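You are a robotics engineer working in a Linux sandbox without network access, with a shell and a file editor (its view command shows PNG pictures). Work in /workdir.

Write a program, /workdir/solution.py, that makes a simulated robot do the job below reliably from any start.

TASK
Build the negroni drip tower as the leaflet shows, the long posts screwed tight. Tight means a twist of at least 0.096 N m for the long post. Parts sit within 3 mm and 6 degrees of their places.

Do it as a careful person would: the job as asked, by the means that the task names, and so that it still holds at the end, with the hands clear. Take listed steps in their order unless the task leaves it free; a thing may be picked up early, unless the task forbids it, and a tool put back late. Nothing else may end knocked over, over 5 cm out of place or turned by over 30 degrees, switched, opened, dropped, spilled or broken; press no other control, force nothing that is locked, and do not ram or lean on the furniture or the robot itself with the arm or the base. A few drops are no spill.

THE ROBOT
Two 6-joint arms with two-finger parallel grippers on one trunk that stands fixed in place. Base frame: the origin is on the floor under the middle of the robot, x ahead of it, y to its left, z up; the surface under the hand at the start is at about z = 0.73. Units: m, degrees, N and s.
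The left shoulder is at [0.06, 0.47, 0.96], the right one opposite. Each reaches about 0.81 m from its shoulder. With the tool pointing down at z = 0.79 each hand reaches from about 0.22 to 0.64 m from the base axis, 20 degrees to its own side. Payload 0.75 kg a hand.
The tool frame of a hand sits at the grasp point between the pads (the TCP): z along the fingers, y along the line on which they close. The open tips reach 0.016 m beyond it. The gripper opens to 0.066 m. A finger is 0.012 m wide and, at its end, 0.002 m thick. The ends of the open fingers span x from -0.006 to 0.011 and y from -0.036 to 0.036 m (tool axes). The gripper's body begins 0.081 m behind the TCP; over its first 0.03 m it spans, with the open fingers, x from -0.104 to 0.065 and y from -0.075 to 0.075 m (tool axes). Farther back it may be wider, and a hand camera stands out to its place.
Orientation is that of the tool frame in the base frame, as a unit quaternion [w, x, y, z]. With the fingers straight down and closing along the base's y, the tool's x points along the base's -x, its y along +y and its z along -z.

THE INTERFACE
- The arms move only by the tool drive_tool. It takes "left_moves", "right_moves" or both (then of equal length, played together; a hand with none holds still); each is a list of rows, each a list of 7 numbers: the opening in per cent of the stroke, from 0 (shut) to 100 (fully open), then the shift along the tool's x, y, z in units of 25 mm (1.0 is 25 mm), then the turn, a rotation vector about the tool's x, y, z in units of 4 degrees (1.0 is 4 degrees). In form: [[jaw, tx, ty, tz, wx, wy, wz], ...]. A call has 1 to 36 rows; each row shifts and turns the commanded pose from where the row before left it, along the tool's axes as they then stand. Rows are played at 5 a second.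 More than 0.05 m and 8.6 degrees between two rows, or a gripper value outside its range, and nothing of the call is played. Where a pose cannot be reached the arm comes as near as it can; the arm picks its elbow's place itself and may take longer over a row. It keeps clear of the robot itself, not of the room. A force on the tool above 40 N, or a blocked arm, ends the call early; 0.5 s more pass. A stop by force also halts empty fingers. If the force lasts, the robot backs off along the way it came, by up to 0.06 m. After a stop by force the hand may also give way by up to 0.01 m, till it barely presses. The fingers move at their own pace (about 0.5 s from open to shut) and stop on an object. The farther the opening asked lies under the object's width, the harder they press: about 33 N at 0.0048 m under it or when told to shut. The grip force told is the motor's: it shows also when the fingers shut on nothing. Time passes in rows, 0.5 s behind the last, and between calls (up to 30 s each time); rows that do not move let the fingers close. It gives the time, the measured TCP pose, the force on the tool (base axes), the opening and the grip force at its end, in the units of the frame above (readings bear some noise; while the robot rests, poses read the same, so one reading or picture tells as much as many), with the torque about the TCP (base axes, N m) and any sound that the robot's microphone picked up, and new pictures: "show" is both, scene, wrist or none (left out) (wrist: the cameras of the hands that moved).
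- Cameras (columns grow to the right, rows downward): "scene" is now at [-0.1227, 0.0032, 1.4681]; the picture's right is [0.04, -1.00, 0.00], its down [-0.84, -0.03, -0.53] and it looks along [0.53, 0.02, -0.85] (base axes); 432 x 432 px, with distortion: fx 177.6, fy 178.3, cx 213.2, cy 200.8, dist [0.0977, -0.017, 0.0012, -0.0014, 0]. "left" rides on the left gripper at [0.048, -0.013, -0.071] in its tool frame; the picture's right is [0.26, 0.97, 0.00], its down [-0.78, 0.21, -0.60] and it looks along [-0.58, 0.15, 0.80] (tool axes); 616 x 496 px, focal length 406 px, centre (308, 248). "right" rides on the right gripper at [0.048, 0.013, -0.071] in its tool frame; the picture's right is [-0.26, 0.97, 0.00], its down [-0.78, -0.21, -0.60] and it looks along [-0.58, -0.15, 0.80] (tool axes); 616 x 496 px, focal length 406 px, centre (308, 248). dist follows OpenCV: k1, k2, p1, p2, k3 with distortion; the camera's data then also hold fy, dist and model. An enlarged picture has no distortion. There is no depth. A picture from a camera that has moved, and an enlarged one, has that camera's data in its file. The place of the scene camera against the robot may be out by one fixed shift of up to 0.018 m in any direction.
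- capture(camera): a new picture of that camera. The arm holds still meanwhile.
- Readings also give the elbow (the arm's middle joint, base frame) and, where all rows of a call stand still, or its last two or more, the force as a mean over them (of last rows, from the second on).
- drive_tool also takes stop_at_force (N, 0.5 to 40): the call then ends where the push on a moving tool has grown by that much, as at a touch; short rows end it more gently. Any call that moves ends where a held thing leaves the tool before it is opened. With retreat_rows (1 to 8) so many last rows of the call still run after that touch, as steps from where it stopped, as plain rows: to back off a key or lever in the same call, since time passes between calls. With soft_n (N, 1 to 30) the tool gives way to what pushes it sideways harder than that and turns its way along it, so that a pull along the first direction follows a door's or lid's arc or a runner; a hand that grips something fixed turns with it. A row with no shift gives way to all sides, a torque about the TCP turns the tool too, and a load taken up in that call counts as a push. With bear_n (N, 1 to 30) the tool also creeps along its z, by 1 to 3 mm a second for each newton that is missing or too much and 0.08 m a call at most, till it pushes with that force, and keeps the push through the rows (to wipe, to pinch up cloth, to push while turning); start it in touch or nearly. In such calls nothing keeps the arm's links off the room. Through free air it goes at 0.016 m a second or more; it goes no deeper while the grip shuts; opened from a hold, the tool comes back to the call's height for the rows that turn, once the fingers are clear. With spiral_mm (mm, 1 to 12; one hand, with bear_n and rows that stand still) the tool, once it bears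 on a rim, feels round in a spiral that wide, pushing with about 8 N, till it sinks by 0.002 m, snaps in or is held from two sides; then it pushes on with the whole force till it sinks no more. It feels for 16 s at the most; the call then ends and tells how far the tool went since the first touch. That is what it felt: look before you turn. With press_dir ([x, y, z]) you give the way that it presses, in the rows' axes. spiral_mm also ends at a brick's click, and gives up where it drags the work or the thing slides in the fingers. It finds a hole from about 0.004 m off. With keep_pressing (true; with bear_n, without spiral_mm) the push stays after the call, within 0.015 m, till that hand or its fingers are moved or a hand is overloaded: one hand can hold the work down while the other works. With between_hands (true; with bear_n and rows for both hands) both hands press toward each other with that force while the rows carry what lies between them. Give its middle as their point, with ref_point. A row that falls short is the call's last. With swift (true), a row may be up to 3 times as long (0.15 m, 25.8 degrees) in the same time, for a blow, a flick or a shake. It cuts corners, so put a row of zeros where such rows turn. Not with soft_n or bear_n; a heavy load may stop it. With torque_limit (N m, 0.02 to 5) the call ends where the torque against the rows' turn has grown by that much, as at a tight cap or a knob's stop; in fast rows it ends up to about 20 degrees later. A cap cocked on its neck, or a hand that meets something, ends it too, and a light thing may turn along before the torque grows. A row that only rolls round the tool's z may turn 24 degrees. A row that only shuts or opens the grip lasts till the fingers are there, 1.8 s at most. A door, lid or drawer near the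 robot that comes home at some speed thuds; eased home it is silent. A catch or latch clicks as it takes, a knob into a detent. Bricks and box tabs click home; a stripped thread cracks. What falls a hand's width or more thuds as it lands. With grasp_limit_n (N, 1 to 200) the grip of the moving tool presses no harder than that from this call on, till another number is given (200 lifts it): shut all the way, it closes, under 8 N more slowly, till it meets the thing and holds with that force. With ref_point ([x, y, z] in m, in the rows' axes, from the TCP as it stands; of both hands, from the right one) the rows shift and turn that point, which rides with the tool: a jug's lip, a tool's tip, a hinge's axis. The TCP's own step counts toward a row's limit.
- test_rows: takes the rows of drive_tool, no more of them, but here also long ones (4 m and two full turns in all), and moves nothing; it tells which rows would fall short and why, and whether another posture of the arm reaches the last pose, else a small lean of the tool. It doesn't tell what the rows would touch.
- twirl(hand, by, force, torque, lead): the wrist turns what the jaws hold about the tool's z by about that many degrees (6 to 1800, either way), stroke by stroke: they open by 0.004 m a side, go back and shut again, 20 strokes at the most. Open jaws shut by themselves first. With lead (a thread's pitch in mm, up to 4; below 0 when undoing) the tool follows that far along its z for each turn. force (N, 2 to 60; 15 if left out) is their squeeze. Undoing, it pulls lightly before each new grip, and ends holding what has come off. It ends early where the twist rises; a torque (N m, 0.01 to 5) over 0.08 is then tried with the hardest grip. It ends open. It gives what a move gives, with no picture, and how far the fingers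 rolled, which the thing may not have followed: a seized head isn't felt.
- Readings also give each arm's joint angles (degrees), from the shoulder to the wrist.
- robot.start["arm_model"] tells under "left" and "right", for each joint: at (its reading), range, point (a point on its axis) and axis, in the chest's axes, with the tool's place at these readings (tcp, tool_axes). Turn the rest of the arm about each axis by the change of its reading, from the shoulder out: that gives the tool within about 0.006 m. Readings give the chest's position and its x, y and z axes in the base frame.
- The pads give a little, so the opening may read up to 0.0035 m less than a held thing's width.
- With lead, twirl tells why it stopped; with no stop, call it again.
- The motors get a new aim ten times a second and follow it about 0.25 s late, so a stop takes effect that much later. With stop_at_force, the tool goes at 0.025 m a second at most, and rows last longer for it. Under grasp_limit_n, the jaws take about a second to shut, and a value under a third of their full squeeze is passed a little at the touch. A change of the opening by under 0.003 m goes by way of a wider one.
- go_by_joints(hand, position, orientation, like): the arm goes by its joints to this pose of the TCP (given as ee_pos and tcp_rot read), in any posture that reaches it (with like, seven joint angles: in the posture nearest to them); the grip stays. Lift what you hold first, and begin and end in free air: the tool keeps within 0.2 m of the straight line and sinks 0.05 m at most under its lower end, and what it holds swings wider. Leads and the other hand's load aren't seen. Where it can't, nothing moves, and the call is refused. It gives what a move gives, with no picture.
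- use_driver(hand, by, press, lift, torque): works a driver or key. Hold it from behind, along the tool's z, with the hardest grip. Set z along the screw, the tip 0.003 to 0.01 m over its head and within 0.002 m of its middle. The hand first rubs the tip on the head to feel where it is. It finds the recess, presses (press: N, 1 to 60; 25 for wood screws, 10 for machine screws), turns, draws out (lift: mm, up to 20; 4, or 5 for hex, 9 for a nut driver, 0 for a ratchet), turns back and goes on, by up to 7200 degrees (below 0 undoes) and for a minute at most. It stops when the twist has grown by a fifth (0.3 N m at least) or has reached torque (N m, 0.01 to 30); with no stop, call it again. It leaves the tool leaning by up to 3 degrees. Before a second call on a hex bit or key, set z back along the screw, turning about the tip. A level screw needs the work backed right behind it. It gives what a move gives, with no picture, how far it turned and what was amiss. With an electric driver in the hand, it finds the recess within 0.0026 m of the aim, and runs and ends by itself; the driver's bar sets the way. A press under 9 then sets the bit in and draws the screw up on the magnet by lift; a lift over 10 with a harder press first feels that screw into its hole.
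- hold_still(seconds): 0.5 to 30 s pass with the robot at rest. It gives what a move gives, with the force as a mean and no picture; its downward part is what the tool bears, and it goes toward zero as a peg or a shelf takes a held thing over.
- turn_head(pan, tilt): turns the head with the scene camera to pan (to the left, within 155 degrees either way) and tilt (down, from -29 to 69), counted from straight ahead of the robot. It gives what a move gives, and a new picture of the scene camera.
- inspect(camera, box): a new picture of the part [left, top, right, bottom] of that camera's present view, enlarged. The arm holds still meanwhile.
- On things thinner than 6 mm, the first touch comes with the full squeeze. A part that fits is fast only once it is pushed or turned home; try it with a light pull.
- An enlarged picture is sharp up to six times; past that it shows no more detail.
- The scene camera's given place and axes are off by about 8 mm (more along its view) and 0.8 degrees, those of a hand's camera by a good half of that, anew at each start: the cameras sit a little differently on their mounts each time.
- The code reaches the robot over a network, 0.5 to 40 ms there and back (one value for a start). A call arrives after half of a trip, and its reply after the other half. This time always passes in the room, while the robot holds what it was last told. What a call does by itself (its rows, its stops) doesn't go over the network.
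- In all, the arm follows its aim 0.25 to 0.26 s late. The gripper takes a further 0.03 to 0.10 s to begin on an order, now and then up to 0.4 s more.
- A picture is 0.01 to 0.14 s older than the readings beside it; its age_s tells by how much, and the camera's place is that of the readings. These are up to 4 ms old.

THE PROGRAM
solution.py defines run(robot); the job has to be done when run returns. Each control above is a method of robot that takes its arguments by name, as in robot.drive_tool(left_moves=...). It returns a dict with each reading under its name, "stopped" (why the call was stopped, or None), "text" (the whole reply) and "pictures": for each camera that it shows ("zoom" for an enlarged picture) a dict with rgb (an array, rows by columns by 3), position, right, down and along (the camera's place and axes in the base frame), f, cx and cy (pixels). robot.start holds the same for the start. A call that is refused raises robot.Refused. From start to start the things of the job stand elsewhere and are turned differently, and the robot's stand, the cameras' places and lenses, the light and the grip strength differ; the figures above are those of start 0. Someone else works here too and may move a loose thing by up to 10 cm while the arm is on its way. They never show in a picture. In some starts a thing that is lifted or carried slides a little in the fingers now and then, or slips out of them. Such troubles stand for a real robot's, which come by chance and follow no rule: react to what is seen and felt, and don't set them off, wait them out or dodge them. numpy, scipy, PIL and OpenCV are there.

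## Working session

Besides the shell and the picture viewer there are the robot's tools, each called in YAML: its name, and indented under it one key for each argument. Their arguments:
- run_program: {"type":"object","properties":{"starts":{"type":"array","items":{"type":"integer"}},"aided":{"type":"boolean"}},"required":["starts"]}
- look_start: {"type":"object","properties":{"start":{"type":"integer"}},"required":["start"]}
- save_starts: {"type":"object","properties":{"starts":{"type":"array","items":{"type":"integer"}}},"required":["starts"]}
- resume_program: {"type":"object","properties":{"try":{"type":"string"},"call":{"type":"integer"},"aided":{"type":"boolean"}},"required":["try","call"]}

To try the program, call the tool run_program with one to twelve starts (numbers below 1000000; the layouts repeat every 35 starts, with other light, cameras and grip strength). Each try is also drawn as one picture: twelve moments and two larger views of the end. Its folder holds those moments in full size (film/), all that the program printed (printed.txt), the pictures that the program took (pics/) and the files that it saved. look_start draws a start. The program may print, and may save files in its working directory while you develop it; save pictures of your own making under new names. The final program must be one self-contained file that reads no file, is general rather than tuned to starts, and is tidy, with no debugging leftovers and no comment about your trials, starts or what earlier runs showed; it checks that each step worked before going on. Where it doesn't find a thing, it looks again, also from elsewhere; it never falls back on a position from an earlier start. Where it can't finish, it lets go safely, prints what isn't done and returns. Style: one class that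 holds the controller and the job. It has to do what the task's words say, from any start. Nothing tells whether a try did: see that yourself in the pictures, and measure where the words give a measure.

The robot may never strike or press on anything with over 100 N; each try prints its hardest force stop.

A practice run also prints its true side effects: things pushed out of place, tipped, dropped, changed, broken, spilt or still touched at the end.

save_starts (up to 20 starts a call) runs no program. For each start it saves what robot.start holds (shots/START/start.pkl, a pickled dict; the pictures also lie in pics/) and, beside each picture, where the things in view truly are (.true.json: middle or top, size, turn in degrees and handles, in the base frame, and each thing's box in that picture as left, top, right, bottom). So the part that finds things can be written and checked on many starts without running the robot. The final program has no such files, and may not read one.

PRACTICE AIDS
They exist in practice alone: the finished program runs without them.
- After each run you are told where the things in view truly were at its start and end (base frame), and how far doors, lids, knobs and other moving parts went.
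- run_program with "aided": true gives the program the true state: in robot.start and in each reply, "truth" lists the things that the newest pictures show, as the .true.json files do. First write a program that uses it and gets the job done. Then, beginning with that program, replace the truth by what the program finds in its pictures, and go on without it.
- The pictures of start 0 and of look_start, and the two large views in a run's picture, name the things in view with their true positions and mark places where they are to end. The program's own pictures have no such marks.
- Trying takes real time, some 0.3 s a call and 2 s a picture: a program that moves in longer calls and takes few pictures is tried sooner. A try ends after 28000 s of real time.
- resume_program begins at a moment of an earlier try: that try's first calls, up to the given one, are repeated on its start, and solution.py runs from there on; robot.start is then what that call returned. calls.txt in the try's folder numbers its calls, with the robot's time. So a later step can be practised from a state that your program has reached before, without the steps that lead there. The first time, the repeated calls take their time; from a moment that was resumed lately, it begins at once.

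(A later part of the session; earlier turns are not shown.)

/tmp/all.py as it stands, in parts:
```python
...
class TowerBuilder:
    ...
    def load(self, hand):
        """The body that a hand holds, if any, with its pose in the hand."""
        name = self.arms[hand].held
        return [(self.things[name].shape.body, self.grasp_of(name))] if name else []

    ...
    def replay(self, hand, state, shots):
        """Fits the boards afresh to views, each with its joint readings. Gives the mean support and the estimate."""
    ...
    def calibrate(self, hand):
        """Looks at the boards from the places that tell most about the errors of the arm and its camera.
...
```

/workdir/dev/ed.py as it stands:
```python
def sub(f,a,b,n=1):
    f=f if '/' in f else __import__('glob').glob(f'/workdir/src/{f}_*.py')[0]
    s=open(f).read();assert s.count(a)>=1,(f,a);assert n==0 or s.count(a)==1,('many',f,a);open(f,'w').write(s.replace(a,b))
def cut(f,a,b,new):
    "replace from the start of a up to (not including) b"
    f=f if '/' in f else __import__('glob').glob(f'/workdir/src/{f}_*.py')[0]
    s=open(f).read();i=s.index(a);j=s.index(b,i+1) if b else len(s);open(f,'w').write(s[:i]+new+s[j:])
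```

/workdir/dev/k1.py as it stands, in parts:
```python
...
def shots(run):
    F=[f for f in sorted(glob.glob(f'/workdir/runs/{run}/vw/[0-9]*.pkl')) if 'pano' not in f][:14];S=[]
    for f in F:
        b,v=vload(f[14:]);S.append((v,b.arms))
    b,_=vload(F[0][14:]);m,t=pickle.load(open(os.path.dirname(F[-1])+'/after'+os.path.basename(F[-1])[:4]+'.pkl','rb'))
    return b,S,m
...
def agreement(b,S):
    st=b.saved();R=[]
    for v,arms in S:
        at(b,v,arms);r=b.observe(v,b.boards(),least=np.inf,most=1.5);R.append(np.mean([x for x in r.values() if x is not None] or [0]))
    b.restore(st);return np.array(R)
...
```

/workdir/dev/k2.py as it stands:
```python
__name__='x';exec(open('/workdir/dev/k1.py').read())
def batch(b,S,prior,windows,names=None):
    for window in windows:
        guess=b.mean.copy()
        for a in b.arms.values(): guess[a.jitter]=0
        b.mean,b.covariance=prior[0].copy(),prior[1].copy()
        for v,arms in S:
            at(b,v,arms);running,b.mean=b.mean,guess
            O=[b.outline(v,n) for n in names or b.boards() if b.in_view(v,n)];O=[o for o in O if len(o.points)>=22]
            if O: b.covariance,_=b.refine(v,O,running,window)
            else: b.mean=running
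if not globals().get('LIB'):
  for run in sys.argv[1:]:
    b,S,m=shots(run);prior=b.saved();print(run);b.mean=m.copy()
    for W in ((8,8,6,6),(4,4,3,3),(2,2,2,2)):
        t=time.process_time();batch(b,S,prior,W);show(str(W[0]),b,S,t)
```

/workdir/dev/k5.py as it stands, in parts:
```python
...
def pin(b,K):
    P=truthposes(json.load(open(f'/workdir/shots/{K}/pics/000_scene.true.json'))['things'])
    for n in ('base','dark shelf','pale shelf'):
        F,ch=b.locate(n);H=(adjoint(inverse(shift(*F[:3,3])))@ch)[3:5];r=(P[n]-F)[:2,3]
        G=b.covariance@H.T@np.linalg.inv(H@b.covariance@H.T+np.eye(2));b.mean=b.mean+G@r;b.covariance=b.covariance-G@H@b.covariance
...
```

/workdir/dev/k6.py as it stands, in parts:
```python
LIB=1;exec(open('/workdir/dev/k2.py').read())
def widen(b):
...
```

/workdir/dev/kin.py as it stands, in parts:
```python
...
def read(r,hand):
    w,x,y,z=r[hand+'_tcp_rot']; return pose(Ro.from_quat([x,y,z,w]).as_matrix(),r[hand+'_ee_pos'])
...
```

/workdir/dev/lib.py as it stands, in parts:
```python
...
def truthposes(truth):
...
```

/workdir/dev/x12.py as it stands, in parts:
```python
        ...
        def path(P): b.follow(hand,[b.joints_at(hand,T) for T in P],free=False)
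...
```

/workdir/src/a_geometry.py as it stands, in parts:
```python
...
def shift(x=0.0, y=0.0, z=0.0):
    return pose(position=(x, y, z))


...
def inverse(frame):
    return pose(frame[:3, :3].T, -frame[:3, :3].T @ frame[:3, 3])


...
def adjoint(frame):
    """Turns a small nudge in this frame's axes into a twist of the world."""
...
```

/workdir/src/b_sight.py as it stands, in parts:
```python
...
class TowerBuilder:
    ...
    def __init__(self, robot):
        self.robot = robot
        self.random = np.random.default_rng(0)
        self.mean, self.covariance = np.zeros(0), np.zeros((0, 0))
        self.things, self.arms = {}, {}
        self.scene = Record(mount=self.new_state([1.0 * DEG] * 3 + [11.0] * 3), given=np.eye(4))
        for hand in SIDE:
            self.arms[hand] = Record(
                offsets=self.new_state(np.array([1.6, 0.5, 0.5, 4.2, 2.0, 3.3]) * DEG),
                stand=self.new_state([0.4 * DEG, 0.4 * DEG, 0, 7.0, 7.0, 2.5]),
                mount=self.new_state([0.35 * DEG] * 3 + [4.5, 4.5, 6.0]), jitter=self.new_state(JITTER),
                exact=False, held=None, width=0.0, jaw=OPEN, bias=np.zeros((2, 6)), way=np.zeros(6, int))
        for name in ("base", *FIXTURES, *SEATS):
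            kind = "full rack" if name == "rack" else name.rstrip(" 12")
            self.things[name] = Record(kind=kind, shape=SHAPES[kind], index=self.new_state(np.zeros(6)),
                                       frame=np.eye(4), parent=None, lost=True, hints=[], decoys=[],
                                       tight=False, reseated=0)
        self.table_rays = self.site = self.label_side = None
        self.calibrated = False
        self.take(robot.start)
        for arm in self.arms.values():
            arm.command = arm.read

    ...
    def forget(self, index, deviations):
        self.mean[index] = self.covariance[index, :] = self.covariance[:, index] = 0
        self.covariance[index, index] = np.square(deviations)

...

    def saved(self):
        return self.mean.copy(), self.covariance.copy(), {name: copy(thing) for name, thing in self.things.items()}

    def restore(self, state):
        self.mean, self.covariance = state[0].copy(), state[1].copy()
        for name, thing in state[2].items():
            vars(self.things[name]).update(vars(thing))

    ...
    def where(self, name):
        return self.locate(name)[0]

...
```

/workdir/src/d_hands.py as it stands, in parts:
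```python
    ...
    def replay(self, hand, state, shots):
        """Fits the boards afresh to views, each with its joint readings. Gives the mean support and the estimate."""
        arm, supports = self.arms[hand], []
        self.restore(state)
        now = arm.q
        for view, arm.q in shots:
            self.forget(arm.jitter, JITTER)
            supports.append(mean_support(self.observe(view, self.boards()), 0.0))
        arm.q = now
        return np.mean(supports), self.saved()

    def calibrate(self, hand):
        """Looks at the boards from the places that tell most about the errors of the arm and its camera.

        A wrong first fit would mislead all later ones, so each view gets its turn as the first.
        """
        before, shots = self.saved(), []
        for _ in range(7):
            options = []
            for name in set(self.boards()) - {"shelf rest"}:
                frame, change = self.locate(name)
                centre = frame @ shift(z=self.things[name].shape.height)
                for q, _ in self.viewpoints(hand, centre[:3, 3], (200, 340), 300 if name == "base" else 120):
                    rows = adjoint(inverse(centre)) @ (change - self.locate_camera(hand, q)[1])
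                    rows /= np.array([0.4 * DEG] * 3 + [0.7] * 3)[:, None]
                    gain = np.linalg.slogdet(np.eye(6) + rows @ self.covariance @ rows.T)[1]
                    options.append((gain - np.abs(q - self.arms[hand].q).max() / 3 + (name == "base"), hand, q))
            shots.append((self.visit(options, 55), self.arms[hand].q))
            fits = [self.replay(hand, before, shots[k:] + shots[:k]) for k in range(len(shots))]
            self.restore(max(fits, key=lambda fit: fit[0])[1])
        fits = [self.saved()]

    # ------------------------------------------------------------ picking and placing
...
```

```bash
cd /workdir; python3 - <<'E'
exec(open('/workdir/dev/ed.py').read())
sub('d','''            self.restore(max(fits, key=lambda fit: fit[0])[1])
        fits = [self.saved()]
''','''            best_mean = max(fits, key=lambda fit: fit[0])[1]
            self.replay(hand, (best_mean, *before[1:]), shots)
''')
sub('d','''Gives the mean support and the estimate."""''','''Gives the mean support and the unknowns."""''')
sub('d','return np.mean(supports), self.saved()','return np.mean(supports), self.mean')
sub('b','''    def saved(self):''','''    def doubt_layout(self):
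        """Lets all things shift and turn together with the scene camera, which alone has placed them so far."""
        twists = adjoint(shift(*self.scene.given[:3, 3])) * [0, 0, 0.6 * DEG, 12, 12, 0]
        ways = np.zeros((len(self.mean), 6))
        for index, frame in [(self.scene.mount, self.scene.given), *((t.index, t.frame) for t in self.things.values())]:
            ways[index] = adjoint(inverse(frame)) @ twists
        self.covariance += ways @ ways.T

    def saved(self):''')
sub('e','''                    for hand in SIDE:
                        self.calibrate(hand)
''','''                    self.doubt_layout()
                    for hand in SIDE:
                        self.calibrate(hand)
''')
E
cat > dev/k8.py <<'E'
LIB=1;exec(open('/workdir/dev/k2.py').read())
def widen(b):
    for a in b.arms.values():
        b.forget(a.offsets,np.array([1.6,0.5,0.5,4.2,2.0,3.3])*DEG);b.forget(a.stand,[.4*DEG,.4*DEG,0,7,7,2.5]);b.forget(a.mount,[.35*DEG]*3+[4.5,4.5,6])
for run in sys.argv[1:]:
    b,S,m=shots(run);widen(b);b.doubt_layout();K=int(run.split('start')[1])%35;f=f'/workdir/shots/{K}/pics/000_scene.true.json'
    P=truthposes(json.load(open(f))['things'])['base'] if os.path.exists(f) else b.where('base');print(run,(b.where('base')-P)[:2,3])
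    for part in (S[:7],S[7:]):
        h=part[0][0].camera;b.arms=part[0][1];sh=[(v,a[h].q) for v,a in part];before=b.saved();t=time.process_time()
        fits=[b.replay(h,before,sh[k:]+sh[:k]) for k in range(7)];out=['%2d'%(100*f[0]) for f in fits]
        best=max(fits,key=lambda f:f[0])
        sc,st=b.replay(h,(best[1],*before[1:]),sh);a=b.arms[h]
        print('  ',*out,'| again %2d/%2d'%(100*sc,100*agreement(b,part).mean()),np.round(b.mean[a.offsets]/DEG,1),np.round(b.mean[a.stand[3:]]),(b.where('base')-P)[:2,3],flush=True)
E
(OMP_NUM_THREADS=1 python3 dev/k8.py 042_start75 042_start72 042_start73 042_start70 042_start71 042_start77 > /tmp/k6a.txt 2>&1 &) ; OMP_NUM_THREADS=1 python3 dev/k8.py 041_start59 040_start25 040_start27 042_start74 042_start76 040_start22 > /tmp/k6b.txt 2>&1; sleep 10; cat /tmp/k6a.txt /tmp/k6b.txt | cut -c1-200
```

```text
042_start75 [ 14.6 -18.2]
   75 57 72 68 72 74 71 | again 79/78 [ 1.2  0.5 -0.4 -2.9  1.6 -1.5] [ 6. -3.  2.] [-1.43 -3.44]
   88 86 81 70 78 85 80 | again 89/89 [ 2.   0.6 -0.  -7.3  0.5 -2.6] [-2.  2. -0.] [-1.09 -5.57]
042_start72 [-10.79  -2.46]
   78 78 80 73 75 78 79 | again 81/81 [-0.1  0.2  0.2  0.6 -2.2  2.7] [-4. -0.  3.] [ 1.73 -2.27]
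   91 90 91 91 90 88 91 | again 92/91 [ 0.9  0.1 -0.3 -3.7  0.2  2.2] [-1.  1.  1.] [ 1.19 -3.  ]
042_start73 [ 7.27 -0.84]
   78 77 78 78 74 76 76 | again 79/79 [-1.1 -0.1 -0.5  3.2  0.9  2. ] [2. 1. 3.] [ 1.63 -2.81]
   77 75 76 76 75 77 78 | again 77/78 [ 0.1 -0.   0.1  0.  -1.9 -2.7] [-1. -2.  2.] [ 2.93 -0.02]
042_start70 [  0.92 -12.76]
   81 81 81 81 82 82 79 | again 82/82 [ 0.8  0.1  0.2 -2.7 -0.4  0.4] [ 0. -3.  2.] [-0.17 -1.58]
   83 87 86 87 88 86 87 | again 87/87 [-1.  -0.  -0.3  2.5  2.7 -2.1] [ 3. -2.  1.] [-3.5  -1.78]
042_start71 [-0.93 -0.49]
   82 77 81 79 81 84 84 | again 86/86 [-0.8 -0.3 -0.1  1.7  1.6 -4.5] [1. 0. 1.] [-2.21  0.58]
   88 89 90 90 90 83 87 | again 89/89 [-0.7  0.   0.2  2.8  0.1  1.2] [ 1. -2.  2.] [-2.97  2.36]
042_start77 [2.1  1.24]
   83 82 79 82 81 83 81 | again 85/85 [-0.2  0.3 -0.1 -0.4  0.9  3.7] [1. 0. 1.] [0.09 1.84]
   94 94 94 94 94 94 94 | again 94/94 [-0.  -0.2 -0.1  0.9 -0.7 -4.4] [-0. -1.  1.] [0.26 2.42]
041_start59 [0. 0.]
   72 76 76 72 80 58 64 | again 80/80 [-2.1 -0.4  0.3  7.8 -1.3  0.9] [-5.  3.  2.] [ 16.83 -13.82]
   87 88 85 86 87 86 86 | again 88/88 [ 0.2 -0.3 -0.  -0.9 -0.8  2.5] [-4. -2.  0.] [22.06 -8.26]
040_start25 [0. 0.]
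   52 60 64 61 66 70 63 | again 70/71 [-0.2 -0.  -0.4 -0.3  0.7  5.6] [-1.  1.  2.] [ 3.66 -2.49]
   87 88 88 88 88 88 86 | again 88/88 [ 0.4  0.3 -0.7 -0.6  0.   7.3] [-0.  1.  0.] [ 3.97 -2.3 ]
040_start27 [0. 0.]
   73 79 75 73 79 80 77 | again 81/82 [-0.7 -0.7  0.  -0.1  2.3 -1.6] [2. 2. 2.] [-6.08 -3.96]
   88 87 88 88 88 88 88 | again 88/88 [ 0.6  0.5 -0.2 -0.9  1.9  4.9] [3. 1. 3.] [-10.56  -7.34]
042_start74 [ 14.68 -10.62]
   82 82 76 82 78 80 80 | again 83/83 [ 0.  -0.1 -0.1 -0.1 -2.5 -0.1] [ 2. -1.  2.] [10.93 -2.91]
   90 88 84 90 90 88 89 | again 91/90 [ 0.9 -0.4 -0.3 -2.6 -3.   6.2] [-0. -1.  0.] [11.07 -1.71]
042_start76 [-0.05 -1.6 ]
   86 87 87 87 87 87 87 | again 87/87 [-0.4 -0.2  0.2  1.1  2.   2.1] [2. 0. 2.] [-5.48 -1.51]
   93 93 81 89 93 92 92 | again 94/93 [ 0.9 -0.3  0.3 -2.5 -0.4 -6.7] [-1.  0.  2.] [-3.86 -0.75]
040_start22 [0. 0.]
   88 87 87 89 88 88 88 | again 89/88 [ 0.8  0.4 -0.  -2.8 -0.1  2.8] [-1. -3.  0.] [ 2.69 12.21]
   81 79 77 77 75 80 81 | again 82/82 [ 1.3  0.1  0.  -4.7  1.   2.1] [1. 1. 0.] [0.62 9.59]
```

```bash
cd /workdir && wc -l src/*.py && cat src/g_job.py
```

```text
   448 src/a_geometry.py
   442 src/b_sight.py
   197 src/c_motion.py
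   363 src/d_hands.py
   445 src/e_survey.py
   190 src/f_plans.py
   336 src/g_job.py
     4 src/z_run.py
  2425 total

    # ------------------------------------------------------------ the job

    def place(self, name, goal):
        """Sets a held thing into its goal and lets go of it. Gives the view after that."""
        hand = self.things[name].parent
        seat = self.hover(name, goal)
        for attempt in range(7):
            aside = 1.6 * (attempt > 1) * np.array([np.cos(2.4 * attempt), np.sin(2.4 * attempt)])
            swing = (8 if self.things[name].shape.round else 0.8) * DEG * (attempt > 0 or name not in ON_VALVE)
            height = self.lower(name, goal, seat, aside, swing)
            if height < (3 + 0.35 * attempt if goal.parent else 4 + 2 * attempt):
                if not goal.parent:
                    seat[:2, 3] = self.where(name)[:2, 3]
                self.release(hand, goal.parent, seat)
                return self.hand_view(hand)
            self.slide(hand, shift(z=goal.depth + 16 - height) @ self.where(hand), free=False)
        raise Failure(f"the {name} does not go into its place")

    def set_aside(self, name, goal):
        """Sets a held thing on the table and makes sure how it lies."""
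        view = self.place(name, goal)
        self.doubt(name, [1 * DEG, 1 * DEG, 4 * DEG, 2, 2, 0.3])
        if (self.study(view, [name])[name] or 0.0) < 0.7 or tilt_of(self.where(name)) > 15 * DEG:
            self.examine(name)
        if self.things[name].lost:
            self.miss(name)

    def relocate(self, name, worth=np.inf):
        """Moves a part to a free spot, if that and its step from there cost less than this. Gives whether it did."""
        for other in self.resting_on(name):
            self.relocate(other)
        cost, goal = self.plan_relocation(name)
        if cost >= worth:
            return False
        plan = self.plan_move(name, self.picks(name, self.where(name)), goal)
        self.pick(name, plan)
        self.set_aside(name, goal)
        return True

    def push(self, name):
        """Pushes a part that cannot be gripped to a handier place. Gives whether there was a way to."""
        plan, before = self.plan_push(name), self.where(name)
        if plan:
            self.park(OTHER[plan.hand])
            self.arms[plan.hand].jaw = plan.jaw
            self.travel(plan.hand, self.joints_at(plan.hand, plan.tool @ shift(z=-BACK)))
            self.look_before(plan.hand, name)
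            tool = shift(*(self.where(name) - before)[:3, 3] * (1, 1, 0)) @ plan.tool
            self.slide(plan.hand, tool, pace=8)
            self.settle(plan.hand, tool, tolerance=1.0, tries=2)
            self.set_jaw(plan.hand, 0 if plan.pinch else plan.jaw)
            self.slide(plan.hand, shift(*plan.way + 2 * plan.pinch * UP) @ tool, pace=4, free=False)
            self.put(name, shift(*plan.way) @ self.where(name), np.zeros(6))
            self.set_jaw(plan.hand, plan.jaw)
            self.slide(plan.hand, self.where(plan.hand) @ shift(z=-BACK), free=False)
            self.lose(name)
            self.survey()
        return plan is not None

    def free_up(self, name):
        """Moves away the nearest loose neighbour that can be moved. Gives whether there was one."""
        loose = [other for other in self.waiting() if other not in (name, *SHELVES, *RACKED)]
        gaps = {other: self.nearness(name, self.where(name), [other]) for other in loose}
        return any(self.relocate(other) for other in sorted(loose, key=gaps.get) if gaps[other] < 70)

    def dig_out(self, name):
        """Takes a top part off the tower again where a stray one is wedged beside it, and moves the stray one away."""
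        for other in self.uncovered():
            if self.things[other].kind != "long post" and self.nearness(name, self.where(name), [other]) < 20:
                state = self.saved()
                self.put(other, self.where(other), [0.3 * DEG, 0.3 * DEG, 0, 0.5, 0.5, 0.3])
                if self.relocate(other):
                    return self.push(name) or self.relocate(name)
                self.restore(state)
        return False

    def plan_hook(self):
        """The hand, and its tool pose against the base's position, that drags the base to its site most easily.

        Pulling is easier than pushing, under which the soft arm leans on the base.
        """
        base, best = self.where("base"), (np.inf, None, None)
        for hand in SIDE:
            around = self.surroundings(hand, but=["base"], parked=True)
            distance, bearing = from_shoulder(hand, base[:3, 3])
            pushing = np.clip(from_shoulder(hand, self.site[:3, 3])[0] - distance, 0, 20) / 2
            for lean, swing, roll in itertools.product((0, 10, 20, 30, 38, 45), (0, -15, 15, -30, 30), (0, 90, -90, 180)):
                if lean <= (45, 10, 25)[abs(roll) // 90] and (lean or not swing) and (abs(roll) != 90 or not lean):
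                    hook = (turn(2, bearing + swing * DEG) @ shift(z=RECESS + 5 * np.sin(lean * DEG))
                            @ turn(1, np.pi - lean * DEG) @ turn(2, roll * DEG) @ shift(-PAD_X, 0, -PAD_TIP))
                    stops = [self.strain(hand, shift(*between(base, self.site, part)[:3, 3]) @ hook, LIFT)
                             for part in np.linspace(0, 1, 5)]
                    cost = pushing + (lean / 28) ** 2 + sum(strain for strain, _ in stops) / 3
                    if cost < best[0]:
                        cost += sum(self.crowding(hand, readings, 52, around) for _, readings in stops) / 3
                        best = min(best, (cost, hand, hook), key=lambda option: option[0])
        if best[1] is None:
            raise Failure("the base cannot be dragged")
        return best[1:]

    def drag(self):
        """Spreads the fingers in the base's recess and pulls the base to its site."""
        hand, hook = self.plan_hook()
        arm = self.arms[hand]

        def tool(height):
            return shift(*self.where("base")[:3, 3] + height * UP) @ hook

        self.park(OTHER[hand])
        arm.jaw = 40
        self.travel(hand, self.joints_at(hand, tool(45)))
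        self.look_before(hand, "base")
        self.slide(hand, tool(12), pace=6)
        self.settle(hand, tool(11), tolerance=1.2)
        aim = tool(-3)
        self.slide(hand, aim, pace=3, free=False)
        self.set_jaw(hand, OPEN)
        start, share = self.where(hand)[:3, 3], 1.0
        way = self.site[:3, 3] - self.where("base")[:3, 3]
        relief = np.clip(from_shoulder(hand, start + way)[0] - from_shoulder(hand, start)[0] + 8, 0, 14)
        aim = shift(z=relief) @ aim
        try:
            for _ in range(4 if arm.gap < 60 else 0):
                rest = (start + way - self.where(hand)[:3, 3]) * (1, 1, 0)
                if norm(rest) > 4:
                    aim, last = shift(*share * rest) @ aim, aim
                    self.follow(hand, self.line(hand, last, aim, 8), free=False)
                    share = 0.8
            self.follow(hand, [arm.q], free=False)
        except Failure:
            self.set_jaw(hand, 40)
            self.renew_command(hand)
        moved = (self.where(hand)[:3, 3] - start) * (1, 1, 0)
        self.put("base", shift(*moved) @ self.where("base"), [0, 0, 6 * DEG, 4, 4, 0])
        self.set_jaw(hand, 40)
        self.slide(hand, shift(z=55) @ self.where(hand), free=False)
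        view = self.look_at(self.where("base")[None, :3, 3], lambda way: way[2], "base", 290)
        if (self.observe(view, ["base"])["base"] or 0.0) < 0.42:
            self.miss("base")

    def bring_base(self):
        """Brings the base to where both arms can work on it, moving aside what is in its way."""
        self.choose_site()
        for near_enough in (12, 15, 20):
            if norm(self.site[:3, 3] - self.where("base")[:3, 3]) > near_enough:
                for name in self.in_the_way(self.site, self.clouds(self.waiting())):
                    if not (self.relocate(name) or self.free_up(name) and self.relocate(name)):
                        raise Failure(f"the {name} cannot be moved out of the base's way")
                self.drag()
        self.site = self.where("base")

    def look_ahead(self, names):
        """Moves those of the parts that the growing tower would put out of reach. Gives those still awkward."""
        awkward = []
        for name in [name for name in self.waiting() if name in names]:
            cost = self.cost_later(name, self.where(name))
            if cost > AWKWARD and name not in (*SHELVES, *RACKED) and not self.relocate(name, worth=cost - 6):
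                awkward += [name] if cost == np.inf else []
        return awkward

    def misfit(self, name):
        """How far a part is from its seat; 1 is as much as will do."""
        x, z, _ = SEATS[name]
        error = inverse(self.where("base") @ shift(x, 0, z)) @ self.where(name)
        yaw = (wrap(yaw_of(error) - 90 * DEG * self.label_side) if name == "valve"
               else 0 if self.things[name].shape.round else wrap(yaw_of(error), np.pi))
        loose = 3 if self.things[name].kind == "long post" else 1
        return max(norm(error[:2, 3]) / 2.5, abs(error[2, 3]) / 2.5 / loose, tilt_of(error) / (4 * DEG) / loose,
                   abs(yaw) / (4 * DEG))

    def check_seat(self, name, view=None):
        """Makes sure that a part sits in its seat, with a new look where the given view leaves a doubt."""
        thing, (x, z, _) = self.things[name], SEATS[name]
        spin = 4 * DEG if name == "valve" else 0
        for attempt in range(5):
            yaw = yaw_of(inverse(self.where("base")) @ self.where(name))
            seat = shift(x, 0, z) @ turn(2, yaw if thing.shape.round else yaw - wrap(yaw, np.pi))
            self.put(name, seat, [1.5 * DEG, 1.5 * DEG, spin, 0.8, 0.8, 2.0], "base")
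            if view is None:
                facing = self.where(name)[:3, 0] * (name == "valve")
                view = self.look_at(apply(self.where(name), thing.shape.inside[:12]),
                                    lambda way: 0.5 * way @ facing - abs(way[2] - 0.75), name)
            seen = (self.check_tower(view)[name] or 0.0) >= thing.shape.least_support
            if name == "valve" and attempt:
                self.find_knob(view, gain=4)
            if (name != "valve" or self.knob_score(view) > 2.5) and (attempt or seen and self.misfit(name) < 1):
                break
            view = None
        if not seen:
            self.miss(name)
        if self.misfit(name) >= 1 and thing.reseated < 3:
            thing.reseated += 1
            self.put(name, self.where(name), [1 * DEG, 1 * DEG, spin, 1, 1, 1])
        else:
            self.put(name, seat, [0.3 * DEG, 0.3 * DEG, spin / 2, 0.4, 0.4, 0.2], "base")

    def install(self, name):
        """Takes a part to its seat, after moving what hinders that."""
        for other in self.resting_on(name):
            self.relocate(other)
        for _ in range(6):
            plan = self.plan_move(name, self.picks(name, self.where(name)), self.seat_of(name))
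            if plan:
                self.pick(name, plan)
                return self.check_seat(name, self.place(name, self.seat_of(name)))
            if not (self.relocate(name) or self.push(name) or self.free_up(name)):
                break
        self.dig_out(name)
        self.lose(name)
        raise Failure(f"there is no way to bring the {name} to its place")

    def roll(self, hand, angle, pace, **options):
        """Turns the wrist, clockwise seen from above and sinking a little. Gives the twist that it then bears."""
        arm = self.arms[hand]
        angles = np.linspace(0, angle, int(abs(angle) / pace) + 2)[1:]
        self.drive(hand, [shift(z=-0.4 * part) @ arm.command @ turn(2, part) for part in angles], **options)
        return -arm.torque @ arm.read[:3, 2]

    def screw_in(self, name):
        """Turns a long post in strokes till it is snug, then on till the pads slip with well over the twist asked for."""
        x = SEATS[name][0]
        hand = self.screwing_hand(self.where("base"), x)[1]
        if hand is None:
            raise Failure(f"the {name} is out of reach")
        arm, snug = self.arms[hand], False

        def height_left():
            self.doubt(name, [0.4 * DEG, 0.4 * DEG, 0, 0.2, 0.2, 1.5], pivot=(x, 0, RECESS))
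            self.doubt("base", [0, 0, 1 * DEG, 1, 1, 0])
            self.check_tower(self.hand_view(hand))
            return self.grasp_of(name)[2, 3] - SCREWED_HOME

        self.park(OTHER[hand])
        arm.jaw = 38
        self.travel(hand, self.joints_at(hand, self.over_post(hand, self.where("base"), x) @ shift(z=-BACK)))
        for count in range(16):
            height_left()
            tool = self.over_post(hand, self.where("base"), x)
            if count == 0:
                self.slide(hand, tool, pace=8)
            self.settle(hand, tool, tolerance=0.9, tries=3)
            self.set_jaw(hand, 0)
            if arm.gap < 14:
                self.miss(name)
            if snug:
                twist = np.mean([self.roll(hand, 10 * DEG, 12 * DEG) for _ in range(3)])
                snug = twist > 0.7 * SNUG
            else:
                self.roll(hand, STROKE, 15 * DEG, torque_limit=SNUG)
                twist, snug = 0.0, not arm.exact
            if arm.gap < 14:
                raise Failure(f"the {name} has left the fingers")
            self.set_jaw(hand, 38)
            if not arm.exact:
                self.renew_command(hand)
            if twist > TIGHT and height_left() < 2.5:
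                self.put(name, shift(x, 0, SCREWED_HOME), [0.1 * DEG, 0.1 * DEG, 0, 0.15, 0.15, 0.15], "base")
                self.things[name].tight = True
                self.slide(hand, self.where(hand) @ shift(z=-BACK), free=False)
                return
            self.roll(hand, -SIDE[hand] * arm.q[5] - STROKE / 2, 23 * DEG)
        raise Failure(f"the {name} does not get tight")

    def undone(self):
        return [name for name in SEATS if self.things[name].parent != "base"
                or self.things[name].kind == "long post" and not self.things[name].tight]

    def work(self):
        """Does all that is still to do."""
        if self.label_side is None:
            self.find_label()
        for name in self.waiting()[:1]:
            if self.misfit(name) < 2.5:
                self.check_seat(name)
        if len(self.waiting()) == len(SEATS):
            self.bring_base()
        self.site, awkward = self.where("base"), self.waiting()
        while self.undone():
            name = self.undone()[0]
            awkward = self.look_ahead(awkward)
            if name in self.waiting():
                self.install(name)
            else:
                self.screw_in(name)

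    def put_down(self, name):
        """Sets a held thing down on the table, upright if it can be."""
        form, hand = self.things[name].shape, self.things[name].parent
        around, grasp = self.surroundings(hand), inverse(self.grasp_of(name))
        for tilt in (0, *form.leanings):
            for spot in self.free_spots(name):
                frames = [shift(*spot) @ resting(form, tilt, yaw * DEG) for yaw in range(0, 360, 15)]
                goal = Record(parent=None, depth=0, frames=frames)
                if self.plan_place(name, hand, self.arms[hand].width, grasp, goal, around)[0] < 30:
                    return self.set_aside(name, goal)
        raise Failure(f"there is no place to put the {name} down")

    def withdraw(self):
        """After a trouble: sees what the hands still hold, sets it down and gets them clear."""
        self.take(self.robot.hold_still(seconds=0.5))
        for hand, arm in self.arms.items():
            if arm.held and arm.gap < arm.width - 6:
                self.lose(arm.held)
                arm.held = None
            if np.abs(arm.q - PARKED).max() > 4 * DEG:
                self.renew_command(hand)
                if not arm.held:
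                    self.set_jaw(hand, arm.gap + (12 if arm.gap < arm.jaw + 3 else 16))
                tool = self.where(hand)
                away = shift(z=LIFT) @ tool if arm.held else tool @ shift(z=-BACK)
                if self.gaps(hand, arm.q, arm.gap, self.surroundings(hand), self.load(hand)).min() < 10:
                    self.slide(hand, away, pace=7, free=False)
            if arm.held:
                self.put_down(arm.held)
            self.park(hand)

    def build(self):
        """Does the job, taking stock anew after each trouble and at the end."""
        trouble, troubles = None, (Failure, self.robot.Refused, ValueError, IndexError, RuntimeError, cv2.error)
        for _ in range(MOST_TROUBLES):
            try:
                self.withdraw()
                self.survey()
                if not self.undone():
                    self.withdraw()
                    print("The tower is built.")
                    return
                self.work()
            except troubles as error:
                trouble = error
        try:
            self.withdraw()
        except troubles as error:
            print("The hands are not clear:", error)
        print(f"Not done: {', '.join(self.undone()) or 'the last check'} ({trouble})")
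```

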